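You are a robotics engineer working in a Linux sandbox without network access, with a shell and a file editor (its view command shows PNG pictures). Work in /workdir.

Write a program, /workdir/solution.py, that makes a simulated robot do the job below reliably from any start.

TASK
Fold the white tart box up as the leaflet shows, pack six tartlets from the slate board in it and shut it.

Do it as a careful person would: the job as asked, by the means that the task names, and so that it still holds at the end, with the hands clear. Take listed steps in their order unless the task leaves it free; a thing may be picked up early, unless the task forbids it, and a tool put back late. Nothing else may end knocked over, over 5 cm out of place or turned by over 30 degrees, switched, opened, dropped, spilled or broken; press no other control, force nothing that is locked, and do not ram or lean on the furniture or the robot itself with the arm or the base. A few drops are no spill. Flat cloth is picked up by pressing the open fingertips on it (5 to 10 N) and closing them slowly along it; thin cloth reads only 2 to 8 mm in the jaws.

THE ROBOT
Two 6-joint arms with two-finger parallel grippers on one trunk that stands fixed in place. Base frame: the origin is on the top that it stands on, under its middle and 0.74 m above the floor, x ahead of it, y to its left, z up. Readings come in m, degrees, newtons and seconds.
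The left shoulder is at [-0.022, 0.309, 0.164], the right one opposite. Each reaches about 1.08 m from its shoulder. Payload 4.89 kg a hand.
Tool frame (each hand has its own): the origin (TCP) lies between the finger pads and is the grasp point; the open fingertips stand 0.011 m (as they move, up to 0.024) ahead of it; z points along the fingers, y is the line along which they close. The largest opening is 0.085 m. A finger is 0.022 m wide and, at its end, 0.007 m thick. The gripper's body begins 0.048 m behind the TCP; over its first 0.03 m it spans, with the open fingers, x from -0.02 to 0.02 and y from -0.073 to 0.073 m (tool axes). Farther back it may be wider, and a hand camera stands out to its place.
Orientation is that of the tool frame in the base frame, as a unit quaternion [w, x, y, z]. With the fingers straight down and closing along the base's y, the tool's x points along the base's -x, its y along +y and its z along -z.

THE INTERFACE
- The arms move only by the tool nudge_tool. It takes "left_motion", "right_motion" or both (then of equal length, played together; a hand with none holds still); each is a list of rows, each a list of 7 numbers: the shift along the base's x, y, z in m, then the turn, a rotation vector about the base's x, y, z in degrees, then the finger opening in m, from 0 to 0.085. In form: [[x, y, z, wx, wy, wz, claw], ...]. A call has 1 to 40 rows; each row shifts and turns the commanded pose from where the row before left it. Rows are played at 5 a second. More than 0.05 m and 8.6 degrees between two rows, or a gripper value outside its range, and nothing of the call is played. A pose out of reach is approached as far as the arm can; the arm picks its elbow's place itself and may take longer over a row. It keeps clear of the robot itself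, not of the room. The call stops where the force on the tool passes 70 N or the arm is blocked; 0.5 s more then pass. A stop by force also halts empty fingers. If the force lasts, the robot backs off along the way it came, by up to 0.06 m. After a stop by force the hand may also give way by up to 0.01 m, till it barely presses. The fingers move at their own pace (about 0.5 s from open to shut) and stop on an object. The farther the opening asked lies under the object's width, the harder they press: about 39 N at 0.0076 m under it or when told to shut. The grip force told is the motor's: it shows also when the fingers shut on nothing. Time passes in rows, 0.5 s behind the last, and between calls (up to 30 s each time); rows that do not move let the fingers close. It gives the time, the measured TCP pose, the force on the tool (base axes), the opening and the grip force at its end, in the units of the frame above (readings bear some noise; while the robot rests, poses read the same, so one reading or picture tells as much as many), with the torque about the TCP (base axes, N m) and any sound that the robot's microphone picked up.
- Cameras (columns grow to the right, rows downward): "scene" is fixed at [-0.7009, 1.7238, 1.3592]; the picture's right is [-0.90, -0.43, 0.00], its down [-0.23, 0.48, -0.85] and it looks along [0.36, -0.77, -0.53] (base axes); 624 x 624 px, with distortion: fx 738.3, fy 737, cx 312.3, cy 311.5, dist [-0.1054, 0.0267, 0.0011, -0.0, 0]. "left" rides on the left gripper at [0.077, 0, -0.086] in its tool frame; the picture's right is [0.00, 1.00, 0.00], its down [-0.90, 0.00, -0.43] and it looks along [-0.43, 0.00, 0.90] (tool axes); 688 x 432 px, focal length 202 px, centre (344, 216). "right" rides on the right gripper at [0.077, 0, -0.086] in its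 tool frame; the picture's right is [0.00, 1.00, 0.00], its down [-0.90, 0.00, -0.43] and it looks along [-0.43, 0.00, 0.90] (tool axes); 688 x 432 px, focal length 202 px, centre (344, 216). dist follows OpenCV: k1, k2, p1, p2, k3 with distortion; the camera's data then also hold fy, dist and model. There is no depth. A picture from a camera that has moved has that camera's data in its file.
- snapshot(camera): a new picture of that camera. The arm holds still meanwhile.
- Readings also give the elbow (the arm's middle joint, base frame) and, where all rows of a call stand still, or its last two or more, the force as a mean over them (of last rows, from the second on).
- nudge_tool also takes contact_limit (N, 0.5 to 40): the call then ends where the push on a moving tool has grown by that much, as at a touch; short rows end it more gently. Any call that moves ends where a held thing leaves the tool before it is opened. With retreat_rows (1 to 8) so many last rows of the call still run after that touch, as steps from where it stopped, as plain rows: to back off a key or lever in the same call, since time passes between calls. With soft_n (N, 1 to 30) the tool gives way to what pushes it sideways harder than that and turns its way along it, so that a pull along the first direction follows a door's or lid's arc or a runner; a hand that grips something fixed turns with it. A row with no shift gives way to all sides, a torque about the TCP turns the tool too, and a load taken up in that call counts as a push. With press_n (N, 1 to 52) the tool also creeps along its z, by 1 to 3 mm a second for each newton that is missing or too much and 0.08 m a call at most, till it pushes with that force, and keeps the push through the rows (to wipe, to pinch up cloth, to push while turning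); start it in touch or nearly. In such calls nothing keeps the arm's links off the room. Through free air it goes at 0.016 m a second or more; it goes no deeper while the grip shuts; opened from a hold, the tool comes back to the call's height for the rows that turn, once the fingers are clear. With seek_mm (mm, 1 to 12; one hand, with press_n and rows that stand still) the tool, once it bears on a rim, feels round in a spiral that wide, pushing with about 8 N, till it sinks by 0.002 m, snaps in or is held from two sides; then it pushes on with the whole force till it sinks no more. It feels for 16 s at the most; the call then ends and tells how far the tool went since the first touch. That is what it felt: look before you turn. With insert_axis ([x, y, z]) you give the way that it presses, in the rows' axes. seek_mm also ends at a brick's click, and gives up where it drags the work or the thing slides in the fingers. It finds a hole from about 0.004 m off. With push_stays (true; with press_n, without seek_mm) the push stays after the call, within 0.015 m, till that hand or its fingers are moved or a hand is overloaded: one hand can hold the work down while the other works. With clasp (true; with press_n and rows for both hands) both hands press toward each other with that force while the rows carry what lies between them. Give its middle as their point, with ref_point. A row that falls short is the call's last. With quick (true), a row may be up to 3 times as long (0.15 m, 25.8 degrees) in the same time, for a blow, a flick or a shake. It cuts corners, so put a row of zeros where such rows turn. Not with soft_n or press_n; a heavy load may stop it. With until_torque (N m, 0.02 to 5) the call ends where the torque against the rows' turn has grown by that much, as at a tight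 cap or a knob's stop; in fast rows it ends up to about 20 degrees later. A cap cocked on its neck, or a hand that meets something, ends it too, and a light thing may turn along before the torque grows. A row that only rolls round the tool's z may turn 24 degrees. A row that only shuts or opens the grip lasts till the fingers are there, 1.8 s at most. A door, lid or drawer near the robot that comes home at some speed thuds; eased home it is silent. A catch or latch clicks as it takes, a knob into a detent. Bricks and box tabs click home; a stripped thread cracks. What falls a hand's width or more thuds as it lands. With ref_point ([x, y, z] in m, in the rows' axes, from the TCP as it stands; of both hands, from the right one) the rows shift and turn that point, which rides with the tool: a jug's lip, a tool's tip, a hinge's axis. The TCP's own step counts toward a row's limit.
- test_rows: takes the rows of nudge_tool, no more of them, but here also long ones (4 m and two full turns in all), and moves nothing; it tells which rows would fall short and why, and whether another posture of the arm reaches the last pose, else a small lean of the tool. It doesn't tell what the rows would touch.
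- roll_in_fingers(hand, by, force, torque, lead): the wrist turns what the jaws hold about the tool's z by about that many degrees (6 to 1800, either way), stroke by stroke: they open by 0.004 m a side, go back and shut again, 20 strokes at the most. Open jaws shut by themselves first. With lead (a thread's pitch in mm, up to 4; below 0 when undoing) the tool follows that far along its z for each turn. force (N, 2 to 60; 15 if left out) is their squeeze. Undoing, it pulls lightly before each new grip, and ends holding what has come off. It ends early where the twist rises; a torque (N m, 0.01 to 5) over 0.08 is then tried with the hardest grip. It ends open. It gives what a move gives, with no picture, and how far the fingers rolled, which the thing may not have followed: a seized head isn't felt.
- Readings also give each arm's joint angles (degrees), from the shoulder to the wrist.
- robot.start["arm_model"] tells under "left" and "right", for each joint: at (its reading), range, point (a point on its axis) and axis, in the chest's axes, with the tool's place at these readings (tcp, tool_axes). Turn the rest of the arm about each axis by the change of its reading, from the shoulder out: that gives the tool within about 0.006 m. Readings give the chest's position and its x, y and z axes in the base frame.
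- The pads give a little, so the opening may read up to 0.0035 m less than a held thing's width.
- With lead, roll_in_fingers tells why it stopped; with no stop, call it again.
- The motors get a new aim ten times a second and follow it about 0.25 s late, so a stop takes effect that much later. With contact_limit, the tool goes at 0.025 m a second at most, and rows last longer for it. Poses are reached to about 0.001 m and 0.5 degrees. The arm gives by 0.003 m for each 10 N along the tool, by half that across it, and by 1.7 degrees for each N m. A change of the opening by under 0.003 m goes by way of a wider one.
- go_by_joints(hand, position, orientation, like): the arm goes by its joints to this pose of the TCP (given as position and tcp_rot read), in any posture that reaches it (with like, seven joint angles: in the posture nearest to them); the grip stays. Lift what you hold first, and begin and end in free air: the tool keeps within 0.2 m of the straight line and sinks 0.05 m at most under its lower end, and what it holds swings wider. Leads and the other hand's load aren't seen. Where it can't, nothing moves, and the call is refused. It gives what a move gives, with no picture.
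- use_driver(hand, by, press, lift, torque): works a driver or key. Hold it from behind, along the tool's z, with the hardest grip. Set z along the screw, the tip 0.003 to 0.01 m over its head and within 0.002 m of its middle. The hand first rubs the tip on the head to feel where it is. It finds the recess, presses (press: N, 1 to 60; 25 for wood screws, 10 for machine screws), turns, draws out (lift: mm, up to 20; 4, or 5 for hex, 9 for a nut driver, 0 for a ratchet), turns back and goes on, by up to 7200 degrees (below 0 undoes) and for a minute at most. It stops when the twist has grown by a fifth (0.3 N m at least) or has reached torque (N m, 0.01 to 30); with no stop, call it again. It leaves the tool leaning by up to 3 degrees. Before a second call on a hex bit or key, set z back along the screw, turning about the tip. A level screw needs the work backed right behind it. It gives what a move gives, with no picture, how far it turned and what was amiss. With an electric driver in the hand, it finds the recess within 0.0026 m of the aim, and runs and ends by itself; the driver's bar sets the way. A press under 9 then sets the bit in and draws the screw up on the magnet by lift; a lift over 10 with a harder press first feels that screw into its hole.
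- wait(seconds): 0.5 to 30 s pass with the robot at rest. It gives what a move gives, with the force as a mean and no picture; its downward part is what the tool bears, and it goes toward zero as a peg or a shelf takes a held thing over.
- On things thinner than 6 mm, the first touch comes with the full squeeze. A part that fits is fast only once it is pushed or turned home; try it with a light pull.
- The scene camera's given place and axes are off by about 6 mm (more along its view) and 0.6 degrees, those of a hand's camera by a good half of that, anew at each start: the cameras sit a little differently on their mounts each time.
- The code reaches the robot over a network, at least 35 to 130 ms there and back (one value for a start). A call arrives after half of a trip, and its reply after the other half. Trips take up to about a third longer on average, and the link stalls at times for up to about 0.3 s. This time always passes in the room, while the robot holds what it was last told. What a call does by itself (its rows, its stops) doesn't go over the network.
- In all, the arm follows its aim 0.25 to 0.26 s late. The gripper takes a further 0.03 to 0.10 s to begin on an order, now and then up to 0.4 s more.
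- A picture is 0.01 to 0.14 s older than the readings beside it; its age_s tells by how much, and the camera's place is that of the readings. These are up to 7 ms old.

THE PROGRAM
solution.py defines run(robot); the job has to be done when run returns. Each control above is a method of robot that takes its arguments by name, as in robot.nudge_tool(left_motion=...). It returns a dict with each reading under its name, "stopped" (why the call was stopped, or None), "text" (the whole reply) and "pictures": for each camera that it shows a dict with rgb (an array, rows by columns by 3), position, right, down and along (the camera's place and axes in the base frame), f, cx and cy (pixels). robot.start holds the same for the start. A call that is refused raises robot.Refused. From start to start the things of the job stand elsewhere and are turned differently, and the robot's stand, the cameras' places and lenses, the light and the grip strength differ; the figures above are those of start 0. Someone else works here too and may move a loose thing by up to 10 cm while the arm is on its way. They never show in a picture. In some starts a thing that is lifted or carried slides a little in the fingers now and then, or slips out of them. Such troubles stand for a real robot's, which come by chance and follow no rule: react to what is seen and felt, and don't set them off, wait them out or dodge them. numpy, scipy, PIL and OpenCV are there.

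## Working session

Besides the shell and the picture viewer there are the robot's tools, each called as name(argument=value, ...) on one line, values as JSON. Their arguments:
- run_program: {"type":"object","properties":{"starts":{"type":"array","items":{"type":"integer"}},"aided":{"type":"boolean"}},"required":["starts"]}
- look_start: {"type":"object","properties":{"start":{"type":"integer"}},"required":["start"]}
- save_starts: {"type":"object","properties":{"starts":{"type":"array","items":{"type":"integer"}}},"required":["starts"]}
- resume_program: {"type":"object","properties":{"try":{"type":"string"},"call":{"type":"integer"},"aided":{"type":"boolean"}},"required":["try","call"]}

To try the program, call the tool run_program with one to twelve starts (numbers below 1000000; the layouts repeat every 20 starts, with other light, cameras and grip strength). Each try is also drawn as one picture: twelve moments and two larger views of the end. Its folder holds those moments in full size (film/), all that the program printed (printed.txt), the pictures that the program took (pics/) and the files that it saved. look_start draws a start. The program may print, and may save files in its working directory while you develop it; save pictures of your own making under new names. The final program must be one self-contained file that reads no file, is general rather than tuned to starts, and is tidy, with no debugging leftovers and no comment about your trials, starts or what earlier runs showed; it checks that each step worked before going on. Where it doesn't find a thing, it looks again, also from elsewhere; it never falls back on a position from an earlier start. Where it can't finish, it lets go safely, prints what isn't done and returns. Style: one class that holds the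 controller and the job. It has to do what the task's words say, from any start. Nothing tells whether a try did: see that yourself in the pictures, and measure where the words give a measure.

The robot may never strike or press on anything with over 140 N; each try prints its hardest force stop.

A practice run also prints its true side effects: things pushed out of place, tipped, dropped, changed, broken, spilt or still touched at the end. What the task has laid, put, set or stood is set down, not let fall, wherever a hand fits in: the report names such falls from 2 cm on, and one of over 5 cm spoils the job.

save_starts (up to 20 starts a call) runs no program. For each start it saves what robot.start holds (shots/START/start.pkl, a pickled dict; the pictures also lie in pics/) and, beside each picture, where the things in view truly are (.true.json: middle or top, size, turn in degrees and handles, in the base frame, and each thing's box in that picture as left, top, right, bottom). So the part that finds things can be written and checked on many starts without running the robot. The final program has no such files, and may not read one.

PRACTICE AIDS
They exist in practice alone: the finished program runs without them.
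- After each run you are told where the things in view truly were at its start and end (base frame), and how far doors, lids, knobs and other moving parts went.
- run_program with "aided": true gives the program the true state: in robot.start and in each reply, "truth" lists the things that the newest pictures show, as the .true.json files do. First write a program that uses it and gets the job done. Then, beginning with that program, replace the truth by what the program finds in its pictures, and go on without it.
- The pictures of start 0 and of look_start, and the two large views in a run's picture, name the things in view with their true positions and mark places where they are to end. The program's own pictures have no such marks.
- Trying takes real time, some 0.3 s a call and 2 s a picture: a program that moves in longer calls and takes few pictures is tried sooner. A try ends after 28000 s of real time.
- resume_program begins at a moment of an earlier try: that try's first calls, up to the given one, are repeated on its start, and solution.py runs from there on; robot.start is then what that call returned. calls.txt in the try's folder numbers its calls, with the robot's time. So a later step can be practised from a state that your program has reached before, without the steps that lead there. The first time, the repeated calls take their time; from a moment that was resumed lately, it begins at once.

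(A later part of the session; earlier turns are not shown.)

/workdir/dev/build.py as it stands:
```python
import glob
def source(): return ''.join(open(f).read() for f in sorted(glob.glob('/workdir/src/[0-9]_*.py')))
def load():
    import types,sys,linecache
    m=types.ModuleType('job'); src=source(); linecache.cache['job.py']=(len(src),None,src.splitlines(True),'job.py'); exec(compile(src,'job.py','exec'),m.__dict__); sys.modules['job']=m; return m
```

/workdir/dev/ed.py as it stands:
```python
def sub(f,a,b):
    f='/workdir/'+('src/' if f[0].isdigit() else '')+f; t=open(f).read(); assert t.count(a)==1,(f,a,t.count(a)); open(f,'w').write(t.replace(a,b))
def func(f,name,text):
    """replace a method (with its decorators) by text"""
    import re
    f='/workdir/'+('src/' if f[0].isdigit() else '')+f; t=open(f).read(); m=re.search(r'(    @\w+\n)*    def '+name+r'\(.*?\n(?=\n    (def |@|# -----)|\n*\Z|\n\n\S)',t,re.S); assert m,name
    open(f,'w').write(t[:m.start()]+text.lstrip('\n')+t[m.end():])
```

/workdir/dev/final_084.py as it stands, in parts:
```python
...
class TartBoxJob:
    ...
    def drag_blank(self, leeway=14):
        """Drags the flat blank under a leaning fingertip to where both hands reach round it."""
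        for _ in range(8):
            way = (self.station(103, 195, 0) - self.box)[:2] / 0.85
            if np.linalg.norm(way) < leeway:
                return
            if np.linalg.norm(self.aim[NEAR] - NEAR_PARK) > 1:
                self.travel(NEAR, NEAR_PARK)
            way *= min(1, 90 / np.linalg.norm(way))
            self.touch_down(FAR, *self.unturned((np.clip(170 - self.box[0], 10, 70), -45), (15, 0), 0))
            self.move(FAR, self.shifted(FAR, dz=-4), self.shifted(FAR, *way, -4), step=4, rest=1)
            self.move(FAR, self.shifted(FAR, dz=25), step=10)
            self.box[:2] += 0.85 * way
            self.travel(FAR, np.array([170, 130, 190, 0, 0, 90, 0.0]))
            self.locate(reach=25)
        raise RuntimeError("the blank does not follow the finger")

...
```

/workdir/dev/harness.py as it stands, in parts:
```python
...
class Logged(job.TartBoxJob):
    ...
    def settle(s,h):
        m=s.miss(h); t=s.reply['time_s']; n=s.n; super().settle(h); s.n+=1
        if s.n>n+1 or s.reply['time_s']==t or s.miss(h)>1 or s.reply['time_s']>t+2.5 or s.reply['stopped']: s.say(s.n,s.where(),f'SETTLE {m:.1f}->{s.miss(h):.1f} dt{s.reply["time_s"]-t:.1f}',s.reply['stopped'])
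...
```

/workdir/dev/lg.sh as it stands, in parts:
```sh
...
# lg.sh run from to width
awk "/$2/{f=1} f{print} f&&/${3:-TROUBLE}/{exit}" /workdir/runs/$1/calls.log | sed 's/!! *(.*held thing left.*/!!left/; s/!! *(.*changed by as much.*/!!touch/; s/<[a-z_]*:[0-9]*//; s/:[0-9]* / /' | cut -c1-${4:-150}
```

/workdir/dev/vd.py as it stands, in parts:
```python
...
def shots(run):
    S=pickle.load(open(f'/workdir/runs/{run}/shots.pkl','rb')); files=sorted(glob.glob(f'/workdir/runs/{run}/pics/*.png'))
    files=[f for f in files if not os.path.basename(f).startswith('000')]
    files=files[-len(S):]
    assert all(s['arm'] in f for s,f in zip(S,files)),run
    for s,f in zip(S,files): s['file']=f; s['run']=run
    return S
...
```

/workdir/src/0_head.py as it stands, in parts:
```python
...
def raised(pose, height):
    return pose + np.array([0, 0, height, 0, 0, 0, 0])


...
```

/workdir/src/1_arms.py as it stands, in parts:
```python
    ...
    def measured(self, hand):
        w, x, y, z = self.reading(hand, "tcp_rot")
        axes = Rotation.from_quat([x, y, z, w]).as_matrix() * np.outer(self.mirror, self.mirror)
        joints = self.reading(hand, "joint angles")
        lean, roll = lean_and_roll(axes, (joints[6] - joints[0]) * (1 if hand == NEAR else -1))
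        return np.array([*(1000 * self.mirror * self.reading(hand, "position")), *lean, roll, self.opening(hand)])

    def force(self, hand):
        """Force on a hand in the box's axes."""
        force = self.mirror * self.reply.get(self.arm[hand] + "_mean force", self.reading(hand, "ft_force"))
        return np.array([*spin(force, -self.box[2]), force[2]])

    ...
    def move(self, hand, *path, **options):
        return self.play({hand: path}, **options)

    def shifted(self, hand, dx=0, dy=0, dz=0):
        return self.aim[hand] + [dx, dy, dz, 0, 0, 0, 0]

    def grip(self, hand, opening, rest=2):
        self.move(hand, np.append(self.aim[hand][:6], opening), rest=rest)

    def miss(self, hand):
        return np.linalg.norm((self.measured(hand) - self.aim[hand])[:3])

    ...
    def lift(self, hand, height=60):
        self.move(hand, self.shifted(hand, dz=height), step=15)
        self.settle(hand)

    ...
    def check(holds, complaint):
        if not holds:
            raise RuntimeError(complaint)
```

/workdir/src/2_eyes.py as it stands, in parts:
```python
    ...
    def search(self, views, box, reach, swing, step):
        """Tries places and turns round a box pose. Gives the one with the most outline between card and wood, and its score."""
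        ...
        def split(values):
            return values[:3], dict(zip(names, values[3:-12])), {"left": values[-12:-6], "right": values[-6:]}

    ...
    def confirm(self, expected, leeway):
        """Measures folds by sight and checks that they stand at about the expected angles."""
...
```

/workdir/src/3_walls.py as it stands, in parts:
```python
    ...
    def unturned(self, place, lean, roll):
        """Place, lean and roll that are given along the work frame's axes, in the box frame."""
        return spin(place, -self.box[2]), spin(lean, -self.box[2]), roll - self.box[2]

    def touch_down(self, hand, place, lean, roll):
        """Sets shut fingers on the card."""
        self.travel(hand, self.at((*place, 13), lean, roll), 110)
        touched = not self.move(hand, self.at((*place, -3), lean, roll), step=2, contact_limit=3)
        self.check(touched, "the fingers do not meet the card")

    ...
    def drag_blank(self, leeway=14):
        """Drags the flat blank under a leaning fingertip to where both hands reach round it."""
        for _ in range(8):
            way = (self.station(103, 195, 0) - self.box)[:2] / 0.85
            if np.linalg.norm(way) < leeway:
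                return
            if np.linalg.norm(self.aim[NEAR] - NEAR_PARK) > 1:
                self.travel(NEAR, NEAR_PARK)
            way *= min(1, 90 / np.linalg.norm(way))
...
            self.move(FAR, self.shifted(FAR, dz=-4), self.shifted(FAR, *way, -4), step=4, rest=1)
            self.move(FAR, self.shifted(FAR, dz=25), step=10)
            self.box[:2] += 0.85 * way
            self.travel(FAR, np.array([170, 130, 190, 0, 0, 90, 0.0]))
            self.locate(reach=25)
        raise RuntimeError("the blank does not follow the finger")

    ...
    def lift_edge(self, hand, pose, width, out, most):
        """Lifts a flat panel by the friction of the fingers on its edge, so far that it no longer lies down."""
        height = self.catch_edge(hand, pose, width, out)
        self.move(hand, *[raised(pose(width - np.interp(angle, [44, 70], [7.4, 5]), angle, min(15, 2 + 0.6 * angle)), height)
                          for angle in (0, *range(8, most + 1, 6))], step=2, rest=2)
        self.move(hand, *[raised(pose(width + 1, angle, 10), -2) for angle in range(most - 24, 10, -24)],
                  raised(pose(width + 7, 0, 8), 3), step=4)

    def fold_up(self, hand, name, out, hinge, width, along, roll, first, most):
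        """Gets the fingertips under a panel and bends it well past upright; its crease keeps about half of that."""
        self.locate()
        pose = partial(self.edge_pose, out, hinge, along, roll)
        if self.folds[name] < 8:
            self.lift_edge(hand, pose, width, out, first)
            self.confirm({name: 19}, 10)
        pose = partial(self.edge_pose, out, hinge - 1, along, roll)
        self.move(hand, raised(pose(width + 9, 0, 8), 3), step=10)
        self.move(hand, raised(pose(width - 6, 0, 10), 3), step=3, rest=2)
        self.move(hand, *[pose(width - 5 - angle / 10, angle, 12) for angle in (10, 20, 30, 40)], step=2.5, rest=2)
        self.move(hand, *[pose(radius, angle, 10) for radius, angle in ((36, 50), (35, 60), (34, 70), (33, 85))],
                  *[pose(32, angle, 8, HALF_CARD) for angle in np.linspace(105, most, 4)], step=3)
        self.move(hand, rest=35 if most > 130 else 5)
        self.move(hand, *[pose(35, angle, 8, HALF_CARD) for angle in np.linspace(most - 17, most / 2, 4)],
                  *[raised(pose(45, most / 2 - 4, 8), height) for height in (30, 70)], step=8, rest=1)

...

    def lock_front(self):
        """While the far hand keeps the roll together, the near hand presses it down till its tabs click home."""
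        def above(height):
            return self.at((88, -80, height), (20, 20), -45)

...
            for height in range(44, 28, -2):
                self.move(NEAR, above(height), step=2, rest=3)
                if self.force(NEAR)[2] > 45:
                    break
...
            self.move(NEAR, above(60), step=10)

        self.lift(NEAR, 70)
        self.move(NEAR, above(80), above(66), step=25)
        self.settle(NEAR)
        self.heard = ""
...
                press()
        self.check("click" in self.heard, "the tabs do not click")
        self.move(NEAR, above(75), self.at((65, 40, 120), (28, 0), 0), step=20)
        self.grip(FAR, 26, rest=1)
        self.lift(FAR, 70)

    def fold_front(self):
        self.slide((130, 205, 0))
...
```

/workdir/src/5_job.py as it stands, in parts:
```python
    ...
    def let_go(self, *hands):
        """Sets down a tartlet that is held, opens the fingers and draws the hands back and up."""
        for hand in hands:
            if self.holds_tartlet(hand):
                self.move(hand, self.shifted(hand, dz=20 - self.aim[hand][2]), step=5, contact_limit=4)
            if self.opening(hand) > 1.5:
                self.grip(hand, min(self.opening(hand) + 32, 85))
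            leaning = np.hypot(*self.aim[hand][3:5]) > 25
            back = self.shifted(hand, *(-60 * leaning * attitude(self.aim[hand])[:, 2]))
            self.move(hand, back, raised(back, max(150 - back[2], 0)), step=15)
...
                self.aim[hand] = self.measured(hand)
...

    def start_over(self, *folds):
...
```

```bash
cd /workdir/dev; python - <<'E'
from ed import *
sub('3_walls.py','''            self.touch_down(FAR, *self.unturned((np.clip(170 - self.box[0], 10, 70), -45), (15, 0), 0))
''','''            clear_of_shoulder = np.clip(max(170, 145 - way[0]) - self.box[0], 10, 90)
            self.touch_down(FAR, *self.unturned((clear_of_shoulder, -45), (15, 0), 0))
''')
sub('5_job.py','''            self.move(hand, back, raised(back, max(150 - back[2], 0)), step=15)
''','''            self.move(hand, back, raised(back, max(150 - back[2], 0)), step=15)
            if self.miss(hand) > 20:
                self.aim[hand] = self.measured(hand)
                self.move(hand, self.shifted(hand, dx=45), self.shifted(hand, dx=45, dz=90), step=15)
''')
func('3_walls.py','lock_front','''
    def lock_front(self):
        """While the far hand keeps the roll together, the near hand presses it down till its tabs click home."""
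        def above(height):
            return self.at((88, -80, height), (20, 20), -45)

        def press():
            for height in range(44, 28, -2):
                self.move(NEAR, above(height), step=2, rest=3)
                if self.force(NEAR)[2] > 45:
                    break
            for squeeze in (11, 0, 11):
                if "click" not in self.heard:
                    self.grip(FAR, squeeze, rest=3)
            self.move(NEAR, above(60), step=10)

        self.lift(NEAR, 70)
        self.move(NEAR, above(80), above(66), step=25)
        self.settle(NEAR)
        self.heard = ""
        for first_squeeze in (6, 0, 8):
            if "click" not in self.heard:
                self.grip(FAR, first_squeeze)
                press()
        self.check("click" in self.heard, "the tabs do not click")
        self.move(NEAR, above(75), self.at((65, 40, 120), (28, 0), 0), step=20)
        self.grip(FAR, 26, rest=1)
        self.lift(FAR, 70)
''')
E
python -c "import build; build.load()"; echo 'Seen(robot).go(0,5)' > exp.py; cat ../solution.py
```

```text
import sys; sys.path.insert(0,'/workdir/dev')
from harness import *
def run(robot): exec(open('/workdir/dev/exp.py').read(),dict(globals(),robot=robot))
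```

run_program(starts=[306,310,305,326,330,309], aided=true)

```text
start 306: the program ran to its end; ended at 541 s after 310 calls; force stops 0; side effects: none; picture: runs/087_start306/film.png
truly, at the start (base frame, m): white tart box middle [0.124, 0.158, 0.002], turned 8.0 degrees; tartlet middle [0.179, -0.181, 0.021], turned -167.0 degrees; white tart box inside top [0.124, 0.16, 0.003], turned 8.0 degrees; tartlet middle [0.266, -0.251, 0.021], turned 146.0 degrees; tartlet middle [0.187, -0.259, 0.021], turned 99.0 degrees; tartlet middle [0.274, -0.328, 0.021], turned 52.0 degrees; tartlet middle [0.194, -0.336, 0.021], turned 5.0 degrees; tartlet middle [0.259, -0.173, 0.021], turned -120.0 degrees; tart box leaflet middle [0.448, 0.161, 0.133], turned -71.0 degrees; white tart box right front ear middle [0.266, 0.069, 0.002], turned to -0.0 degrees (shut 90.0, open 0.0); white tart box inner wall middle [0.144, 0.004, 0.002], turned to 0.0 degrees (shut 90.0, open 0.0); white tart box wall top middle [0.141, 0.029, 0.002], turned to -0.0 degrees (shut 90.0, open 0.0); slate board middle [0.227, -0.255, 0.006], turned 5.0 degrees; white tart box right side middle [0.252, 0.175, 0.002], turned to 0.0 degrees (shut 90.0, open 0.0); white tart box front wall middle [0.138, 0.055, 0.002], turned to -0.0 degrees (shut 90.0, open 0.0)
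truly, at the end (base frame, m): white tart box middle [0.136, 0.207, 0.002], turned -3.0 degrees; tartlet middle [0.179, -0.181, 0.021], turned -167.0 degrees; white tart box inside top [0.136, 0.208, 0.003], turned -3.0 degrees; tartlet middle [0.259, -0.173, 0.021], turned -120.0 degrees; white tart box wall top middle [0.132, 0.128, 0.047], turned to 87.8 degrees (shut 90.0, open 0.0); white tart box inner wall middle [0.133, 0.132, 0.025], turned to 91.3 degrees (shut 90.0, open 0.0); white tart box front wall middle [0.132, 0.125, 0.024], turned to 89.3 degrees (shut 90.0, open 0.0); white tart box right back ear middle [0.222, 0.283, 0.024], turned to 84.1 degrees (shut 90.0, open 0.0); white tart box right side middle [0.243, 0.201, 0.024], turned to 89.1 degrees (shut 90.0, open 0.0); white tart box left side middle [0.03, 0.212, 0.024], turned to 89.1 degrees (shut 90.0, open 0.0); white tart box back wall middle [0.142, 0.311, 0.002], turned to -0.1 degrees (shut 90.0, open 0.0); white tart box left back ear middle [0.059, 0.291, 0.024], turned to 85.8 degrees (shut 90.0, open 0.0); white tart box right lid wing middle [0.266, 0.407, 0.002], turned to 0.0 degrees (shut 90.0, open 0.0); white tart box lid middle [0.147, 0.41, 0.002], turned to 0.0 degrees (shut 90.0, open 0.0); tart box leaflet middle [0.448, 0.161, 0.133], turned -71.0 degrees; white tart box left lid wing middle [0.028, 0.419, 0.002], turned to 0.2 degrees (shut 90.0, open 0.0)
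truly, parts that move: white tart box right front ear turns from 90 (shut) to 0 (open) degrees: -0 at the start, -14.9 to 161.6 on the way, 89.6 at the end; white tart box inner wall turns from 90 (shut) to 0 (open) degrees: 0 at the start, -0.1 to 125.8 on the way, 91.3 at the end; white tart box wall top turns from 90 (shut) to 0 (open) degrees: -0 at the start, -0 to 89 on the way, 87.8 at the end; white tart box right side turns from 90 (shut) to 0 (open) degrees: 0 at the start, 0 to 141.6 on the way, 89.1 at the end; white tart box front wall turns from 90 (shut) to 0 (open) degrees: -0 at the start, -0.1 to 90.8 on the way, 89.3 at the end; white tart box right back ear turns from 90 (shut) to 0 (open) degrees: 0 at the start, -14.9 to 157.3 on the way, 84.1 at the end; white tart box back wall turns from 90 (shut) to 0 (open) degrees: -0 at the start, -1.2 to 0.3 on the way, -0.1 at the end; white tart box right lid wing turns from 90 (shut) to 0 (open) degrees: 0 at the start, 0 to 0.1 on the way, 0 at the end
The box is folded, packed with six tartlets and shut.
955 s real

start 310: the program ran to its end; ended at 530 s after 310 calls; force stops 0; side effects: none; picture: runs/087_start310/film.png
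truly, at the start (base frame, m): white tart box middle [0.159, 0.144, 0.002], turned 9.0 degrees; tartlet middle [0.073, -0.162, 0.021], turned 31.0 degrees; tartlet middle [0.179, -0.198, 0.021], turned 172.0 degrees; tartlet middle [0.142, -0.126, 0.021], turned 125.0 degrees; tartlet middle [0.003, -0.198, 0.021], turned -63.0 degrees; tartlet middle [0.109, -0.233, 0.021], turned 78.0 degrees; tartlet middle [0.04, -0.269, 0.021], turned -16.0 degrees; tart box leaflet middle [0.465, 0.204, 0.133], turned -90.0 degrees; white tart box right front ear middle [0.304, 0.06, 0.002], turned to -0.0 degrees (shut 90.0, open 0.0); white tart box right side middle [0.287, 0.165, 0.002], turned to 0.0 degrees (shut 90.0, open 0.0); white tart box inner wall middle [0.185, -0.01, 0.002], turned to 0.0 degrees (shut 90.0, open 0.0); white tart box wall top middle [0.181, 0.015, 0.002], turned to -0.0 degrees (shut 90.0, open 0.0); white tart box front wall middle [0.176, 0.041, 0.002], turned to -0.0 degrees (shut 90.0, open 0.0)
truly, at the end (base frame, m): white tart box middle [0.137, 0.209, 0.002], turned -3.0 degrees; tartlet middle [0.073, -0.162, 0.021], turned 31.0 degrees; white tart box inside top [0.137, 0.211, 0.003], turned -3.0 degrees; tartlet middle [0.179, -0.198, 0.021], turned 172.0 degrees; tartlet middle [0.142, -0.126, 0.021], turned 125.0 degrees; tartlet middle [0.003, -0.198, 0.021], turned -63.0 degrees; white tart box wall top middle [0.132, 0.131, 0.047], turned to 85.6 degrees (shut 90.0, open 0.0); white tart box inner wall middle [0.132, 0.134, 0.025], turned to 93.5 degrees (shut 90.0, open 0.0); white tart box front wall middle [0.132, 0.127, 0.024], turned to 89.4 degrees (shut 90.0, open 0.0); white tart box right back ear middle [0.223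, 0.285, 0.024], turned to 84.6 degrees (shut 90.0, open 0.0); white tart box right side middle [0.243, 0.203, 0.024], turned to 89.1 degrees (shut 90.0, open 0.0); white tart box left side middle [0.03, 0.215, 0.024], turned to 89.1 degrees (shut 90.0, open 0.0); white tart box back wall middle [0.143, 0.313, 0.002], turned to -0.0 degrees (shut 90.0, open 0.0); white tart box left back ear middle [0.06, 0.295, 0.024], turned to 83.7 degrees (shut 90.0, open 0.0); white tart box right lid wing middle [0.268, 0.408, 0.002], turned to 0.1 degrees (shut 90.0, open 0.0); white tart box lid middle [0.148, 0.412, 0.002], turned to 0.0 degrees (shut 90.0, open 0.0)
truly, parts that move: white tart box right front ear turns from 90 (shut) to 0 (open) degrees: -0 at the start, -12.4 to 162.6 on the way, 89.6 at the end; white tart box right side turns from 90 (shut) to 0 (open) degrees: 0 at the start, 0 to 140.4 on the way, 89.1 at the end; white tart box inner wall turns from 90 (shut) to 0 (open) degrees: 0 at the start, -0.1 to 122 on the way, 93.5 at the end; white tart box wall top turns from 90 (shut) to 0 (open) degrees: -0 at the start, -0 to 87.4 on the way, 85.6 at the end; white tart box front wall turns from 90 (shut) to 0 (open) degrees: -0 at the start, -0.1 to 91.2 on the way, 89.4 at the end; white tart box right back ear turns from 90 (shut) to 0 (open) degrees: 0 at the start, -12.4 to 157 on the way, 84.6 at the end; white tart box back wall turns from 90 (shut) to 0 (open) degrees: -0 at the start, -0.4 to 0.3 on the way, -0 at the end; white tart box right lid wing turns from 90 (shut) to 0 (open) degrees: 0 at the start, 0 to 0.1 on the way, 0.1 at the end
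The box is folded, packed with six tartlets and shut.
953 s real

start 305: the program ran to its end; ended at 552 s after 322 calls; force stops 0; side effects: none; picture: runs/087_start305/film.png
truly, at the start (base frame, m): white tart box middle [0.198, -0.152, 0.002], turned -148.0 degrees; tartlet middle [0.135, 0.16, 0.021], turned 17.0 degrees; white tart box inside top [0.199, -0.153, 0.003], turned -148.0 degrees; tartlet middle [0.244, 0.183, 0.021], turned 64.0 degrees; tartlet middle [0.179, 0.227, 0.021], turned -30.0 degrees; tartlet middle [0.2, 0.117, 0.021], turned 111.0 degrees; white tart box left side middle [0.307, -0.083, 0.002], turned to 0.0 degrees (shut 90.0, open 0.0); white tart box left front ear middle [0.25, 0.008, 0.002], turned to -0.0 degrees (shut 90.0, open 0.0); white tart box left back ear middle [0.363, -0.17, 0.002], turned to 0.0 degrees (shut 90.0, open 0.0); white tart box left lid wing middle [0.409, -0.262, 0.002], turned to 0.0 degrees (shut 90.0, open 0.0); slate board middle [0.157, 0.194, 0.006], turned -124.0 degrees
truly, at the end (base frame, m): white tart box middle [0.137, -0.21, 0.002], turned -177.0 degrees; tartlet middle [0.135, 0.16, 0.021], turned 17.0 degrees; white tart box inside top [0.137, -0.211, 0.003], turned -177.0 degrees; tartlet middle [0.07, 0.204, 0.021], turned -77.0 degrees; tartlet middle [0.244, 0.183, 0.021], turned 64.0 degrees; tartlet middle [0.115, 0.27, 0.021], turned -124.0 degrees; tartlet middle [0.179, 0.227, 0.021], turned -30.0 degrees; tartlet middle [0.2, 0.117, 0.021], turned 111.0 degrees; white tart box wall top middle [0.133, -0.131, 0.047], turned to 81.4 degrees (shut 90.0, open 0.0); white tart box inner wall middle [0.133, -0.135, 0.026], turned to 97.6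 degrees (shut 90.0, open 0.0); white tart box front wall middle [0.133, -0.128, 0.024], turned to 89.4 degrees (shut 90.0, open 0.0); white tart box left back ear middle [0.222, -0.287, 0.024], turned to 83.9 degrees (shut 90.0, open 0.0); white tart box left side middle [0.244, -0.205, 0.024], turned to 88.9 degrees (shut 90.0, open 0.0); white tart box right side middle [0.03, -0.215, 0.024], turned to 88.9 degrees (shut 90.0, open 0.0); white tart box back wall middle [0.142, -0.314, 0.002], turned to -0.0 degrees (shut 90.0, open 0.0); white tart box right back ear middle [0.059, -0.296, 0.024], turned to 78.9 degrees (shut 90.0, open 0.0)
truly, parts that move: white tart box left side turns from 90 (shut) to 0 (open) degrees: 0 at the start, 0 to 140.2 on the way, 88.9 at the end; white tart box left front ear turns from 90 (shut) to 0 (open) degrees: -0 at the start, -12.1 to 161.5 on the way, 89.6 at the end; white tart box left back ear turns from 90 (shut) to 0 (open) degrees: 0 at the start, -12.1 to 156.8 on the way, 83.9 at the end; white tart box left lid wing turns from 90 (shut) to 0 (open) degrees: 0 at the start, 0 to 0.1 on the way, 0 at the end; white tart box back wall turns from 90 (shut) to 0 (open) degrees: -0 at the start, -1 to 0.3 on the way, -0 at the end; white tart box lid turns from 90 (shut) to 0 (open) degrees: -0 at the start, -0.1 to 0.1 on the way, -0.1 at the end; white tart box right back ear turns from 90 (shut) to 0 (open) degrees: 0 at the start, -16.4 to 154.7 on the way, 78.9 at the end; white tart box front wall turns from 90 (shut) to 0 (open) degrees: -0 at the start, -0.1 to 91.2 on the way, 89.4 at the end
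The box is folded, packed with six tartlets and shut.
1062 s real

start 326: the program ran to its end; ended at 537 s after 308 calls; force stops 0; side effects: none; picture: runs/087_start326/film.png
truly, at the start (base frame, m): white tart box middle [0.124, 0.158, 0.002], turned 8.0 degrees; tartlet middle [0.179, -0.181, 0.021], turned -167.0 degrees; white tart box inside top [0.124, 0.16, 0.003], turned 8.0 degrees; tartlet middle [0.266, -0.251, 0.021], turned 146.0 degrees; tartlet middle [0.187, -0.259, 0.021], turned 99.0 degrees; tartlet middle [0.274, -0.328, 0.021], turned 52.0 degrees; tartlet middle [0.259, -0.173, 0.021], turned -120.0 degrees; tart box leaflet middle [0.448, 0.161, 0.133], turned -71.0 degrees; white tart box right front ear middle [0.266, 0.069, 0.002], turned to -0.0 degrees (shut 90.0, open 0.0); white tart box right side middle [0.252, 0.175, 0.002], turned to 0.0 degrees (shut 90.0, open 0.0); slate board middle [0.227, -0.255, 0.006], turned 5.0 degrees; white tart box inner wall middle [0.144, 0.004, 0.002], turned to 0.0 degrees (shut 90.0, open 0.0); white tart box wall top middle [0.141, 0.029, 0.002], turned to -0.0 degrees (shut 90.0, open 0.0); white tart box front wall middle [0.138, 0.055, 0.002], turned to -0.0 degrees (shut 90.0, open 0.0)
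truly, at the end (base frame, m): white tart box middle [0.136, 0.21, 0.002], turned -3.0 degrees; tartlet middle [0.179, -0.181, 0.021], turned -167.0 degrees; white tart box inside top [0.136, 0.212, 0.003], turned -3.0 degrees; tartlet middle [0.266, -0.251, 0.021], turned 146.0 degrees; tartlet middle [0.187, -0.259, 0.021], turned 99.0 degrees; tartlet middle [0.274, -0.328, 0.021], turned 52.0 degrees; tartlet middle [0.194, -0.336, 0.021], turned 5.0 degrees; tartlet middle [0.259, -0.173, 0.021], turned -120.0 degrees; white tart box wall top middle [0.132, 0.131, 0.047], turned to 82.6 degrees (shut 90.0, open 0.0); white tart box inner wall middle [0.132, 0.135, 0.025], turned to 96.4 degrees (shut 90.0, open 0.0); white tart box front wall middle [0.132, 0.128, 0.024], turned to 89.4 degrees (shut 90.0, open 0.0); white tart box right back ear middle [0.221, 0.287, 0.024], turned to 83.8 degrees (shut 90.0, open 0.0); white tart box right side middle [0.243, 0.205, 0.024], turned to 89.0 degrees (shut 90.0, open 0.0); white tart box left side middle [0.029, 0.215, 0.024], turned to 89.0 degrees (shut 90.0, open 0.0); white tart box back wall middle [0.141, 0.314, 0.002], turned to -0.0 degrees (shut 90.0, open 0.0); white tart box left back ear middle [0.058, 0.295, 0.024], turned to 83.2 degrees (shut 90.0, open 0.0)
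truly, parts that move: white tart box right front ear turns from 90 (shut) to 0 (open) degrees: -0 at the start, -13.9 to 162 on the way, 89.6 at the end; white tart box right side turns from 90 (shut) to 0 (open) degrees: 0 at the start, 0 to 141.1 on the way, 89 at the end; white tart box inner wall turns from 90 (shut) to 0 (open) degrees: 0 at the start, -0.1 to 123.5 on the way, 96.4 at the end; white tart box wall top turns from 90 (shut) to 0 (open) degrees: -0 at the start, -0 to 84.4 on the way, 82.6 at the end; white tart box front wall turns from 90 (shut) to 0 (open) degrees: -0 at the start, -0.1 to 90.9 on the way, 89.4 at the end; white tart box right back ear turns from 90 (shut) to 0 (open) degrees: 0 at the start, -13.9 to 156.3 on the way, 83.8 at the end; white tart box back wall turns from 90 (shut) to 0 (open) degrees: -0 at the start, -0.8 to 0.3 on the way, -0 at the end; white tart box right lid wing turns from 90 (shut) to 0 (open) degrees: 0 at the start, 0 to 0 on the way, 0 at the end
The box is folded, packed with six tartlets and shut.
939 s real

start 330: the program ran to its end; ended at 541 s after 311 calls; force stops 0; side effects: none; picture: runs/087_start330/film.png
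truly, at the start (base frame, m): white tart box middle [0.159, 0.144, 0.002], turned 9.0 degrees; tartlet middle [0.073, -0.162, 0.021], turned 31.0 degrees; white tart box inside top [0.159, 0.146, 0.003], turned 9.0 degrees; tartlet middle [0.179, -0.198, 0.021], turned 172.0 degrees; tartlet middle [0.142, -0.126, 0.021], turned 125.0 degrees; tartlet middle [0.003, -0.198, 0.021], turned -63.0 degrees; tartlet middle [0.109, -0.233, 0.021], turned 78.0 degrees; tartlet middle [0.04, -0.269, 0.021], turned -16.0 degrees; white tart box right front ear middle [0.304, 0.06, 0.002], turned to -0.0 degrees (shut 90.0, open 0.0); tart box leaflet middle [0.465, 0.204, 0.133], turned -90.0 degrees; white tart box inner wall middle [0.185, -0.01, 0.002], turned to 0.0 degrees (shut 90.0, open 0.0); white tart box wall top middle [0.181, 0.015, 0.002], turned to -0.0 degrees (shut 90.0, open 0.0); white tart box front wall middle [0.176, 0.041, 0.002], turned to -0.0 degrees (shut 90.0, open 0.0); white tart box right side middle [0.287, 0.165, 0.002], turned to 0.0 degrees (shut 90.0, open 0.0); slate board middle [0.091, -0.198, 0.006], turned -63.0 degrees
truly, at the end (base frame, m): white tart box middle [0.136, 0.21, 0.002], turned -3.0 degrees; tartlet middle [0.073, -0.162, 0.021], turned 31.0 degrees; white tart box inside top [0.136, 0.211, 0.003], turned -3.0 degrees; tartlet middle [0.179, -0.198, 0.021], turned 172.0 degrees; tartlet middle [0.142, -0.126, 0.021], turned 125.0 degrees; tartlet middle [0.003, -0.198, 0.021], turned -63.0 degrees; tartlet middle [0.109, -0.233, 0.021], turned 78.0 degrees; white tart box wall top middle [0.132, 0.131, 0.047], turned to 83.8 degrees (shut 90.0, open 0.0); white tart box inner wall middle [0.132, 0.135, 0.025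], turned to 95.2 degrees (shut 90.0, open 0.0); white tart box front wall middle [0.132, 0.128, 0.024], turned to 89.4 degrees (shut 90.0, open 0.0); white tart box right back ear middle [0.222, 0.286, 0.024], turned to 83.8 degrees (shut 90.0, open 0.0); white tart box right side middle [0.243, 0.204, 0.024], turned to 89.0 degrees (shut 90.0, open 0.0); white tart box left side middle [0.029, 0.216, 0.024], turned to 89.0 degrees (shut 90.0, open 0.0); white tart box back wall middle [0.142, 0.314, 0.002], turned to -0.0 degrees (shut 90.0, open 0.0); white tart box left back ear middle [0.059, 0.295, 0.024], turned to 83.8 degrees (shut 90.0, open 0.0); white tart box right lid wing middle [0.267, 0.409, 0.002], turned to 0.0 degrees (shut 90.0, open 0.0)
truly, parts that move: white tart box right front ear turns from 90 (shut) to 0 (open) degrees: -0 at the start, -13 to 162.2 on the way, 89.6 at the end; white tart box inner wall turns from 90 (shut) to 0 (open) degrees: 0 at the start, -0.2 to 123.5 on the way, 95.2 at the end; white tart box wall top turns from 90 (shut) to 0 (open) degrees: -0 at the start, -0 to 85.5 on the way, 83.8 at the end; white tart box front wall turns from 90 (shut) to 0 (open) degrees: -0 at the start, -0.1 to 91.2 on the way, 89.4 at the end; white tart box right side turns from 90 (shut) to 0 (open) degrees: 0 at the start, 0 to 140.7 on the way, 89 at the end; white tart box right back ear turns from 90 (shut) to 0 (open) degrees: 0 at the start, -13 to 155.9 on the way, 83.8 at the end; white tart box back wall turns from 90 (shut) to 0 (open) degrees: -0 at the start, -0.7 to 0.3 on the way, -0 at the end; white tart box right lid wing turns from 90 (shut) to 0 (open) degrees: 0 at the start, 0 to 0.1 on the way, 0 at the end
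The box is folded, packed with six tartlets and shut.
965 s real

start 309: the program ran to its end; ended at 561 s after 311 calls; force stops 0; side effects: none; picture: runs/087_start309/film.png
truly, at the start (base frame, m): white tart box middle [0.058, -0.185, 0.002], turned 167.0 degrees; tartlet middle [0.137, 0.137, 0.021], turned -165.0 degrees; white tart box inside top [0.057, -0.187, 0.003], turned 167.0 degrees; tartlet middle [0.045, 0.2, 0.021], turned -24.0 degrees; tartlet middle [0.06, 0.121, 0.021], turned -71.0 degrees; tartlet middle [0.213, 0.152, 0.021], turned 101.0 degrees; tartlet middle [0.197, 0.23, 0.021], turned 148.0 degrees; tartlet middle [0.121, 0.215, 0.021], turned -118.0 degrees; white tart box left front ear middle [0.208, -0.111, 0.002], turned to -0.0 degrees (shut 90.0, open 0.0); slate board middle [0.129, 0.176, 0.006], turned 101.0 degrees
truly, at the end (base frame, m): white tart box middle [0.137, -0.21, 0.002], turned -178.0 degrees; tartlet middle [0.137, 0.137, 0.021], turned -165.0 degrees; white tart box inside top [0.137, -0.211, 0.003], turned -178.0 degrees; tartlet middle [0.045, 0.2, 0.021], turned -24.0 degrees; tartlet middle [0.06, 0.121, 0.021], turned -71.0 degrees; tartlet middle [0.213, 0.152, 0.021], turned 101.0 degrees; tartlet middle [0.197, 0.23, 0.021], turned 148.0 degrees; tartlet middle [0.121, 0.215, 0.021], turned -118.0 degrees; white tart box wall top middle [0.134, -0.131, 0.047], turned to 84.2 degrees (shut 90.0, open 0.0); white tart box inner wall middle [0.134, -0.135, 0.025], turned to 94.9 degrees (shut 90.0, open 0.0); white tart box front wall middle [0.133, -0.128, 0.024], turned to 89.4 degrees (shut 90.0, open 0.0); white tart box left back ear middle [0.222, -0.287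, 0.024], turned to 84.8 degrees (shut 90.0, open 0.0); white tart box left side middle [0.244, -0.205, 0.024], turned to 89.0 degrees (shut 90.0, open 0.0); white tart box right side middle [0.03, -0.214, 0.024], turned to 89.0 degrees (shut 90.0, open 0.0); white tart box back wall middle [0.141, -0.314, 0.002], turned to -0.0 degrees (shut 90.0, open 0.0); white tart box right back ear middle [0.059, -0.294, 0.024], turned to 84.5 degrees (shut 90.0, open 0.0)
truly, parts that move: white tart box left front ear turns from 90 (shut) to 0 (open) degrees: -0 at the start, -9.7 to 162.5 on the way, 89.6 at the end; white tart box left side turns from 90 (shut) to 0 (open) degrees: 0 at the start, 0 to 139.1 on the way, 89 at the end; white tart box left back ear turns from 90 (shut) to 0 (open) degrees: 0 at the start, -9.7 to 157.8 on the way, 84.8 at the end; white tart box front wall turns from 90 (shut) to 0 (open) degrees: -0 at the start, -0.1 to 90.7 on the way, 89.4 at the end; white tart box wall top turns from 90 (shut) to 0 (open) degrees: -0 at the start, -0 to 85.8 on the way, 84.2 at the end; white tart box inner wall turns from 90 (shut) to 0 (open) degrees: 0 at the start, -0.2 to 122.8 on the way, 94.9 at the end; white tart box back wall turns from 90 (shut) to 0 (open) degrees: -0 at the start, -0.9 to 0.3 on the way, -0 at the end; white tart box right front ear turns from 90 (shut) to 0 (open) degrees: -0 at the start, -18.2 to 158.5 on the way, 89.6 at the end
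The box is folded, packed with six tartlets and shut.
1000 s real
```

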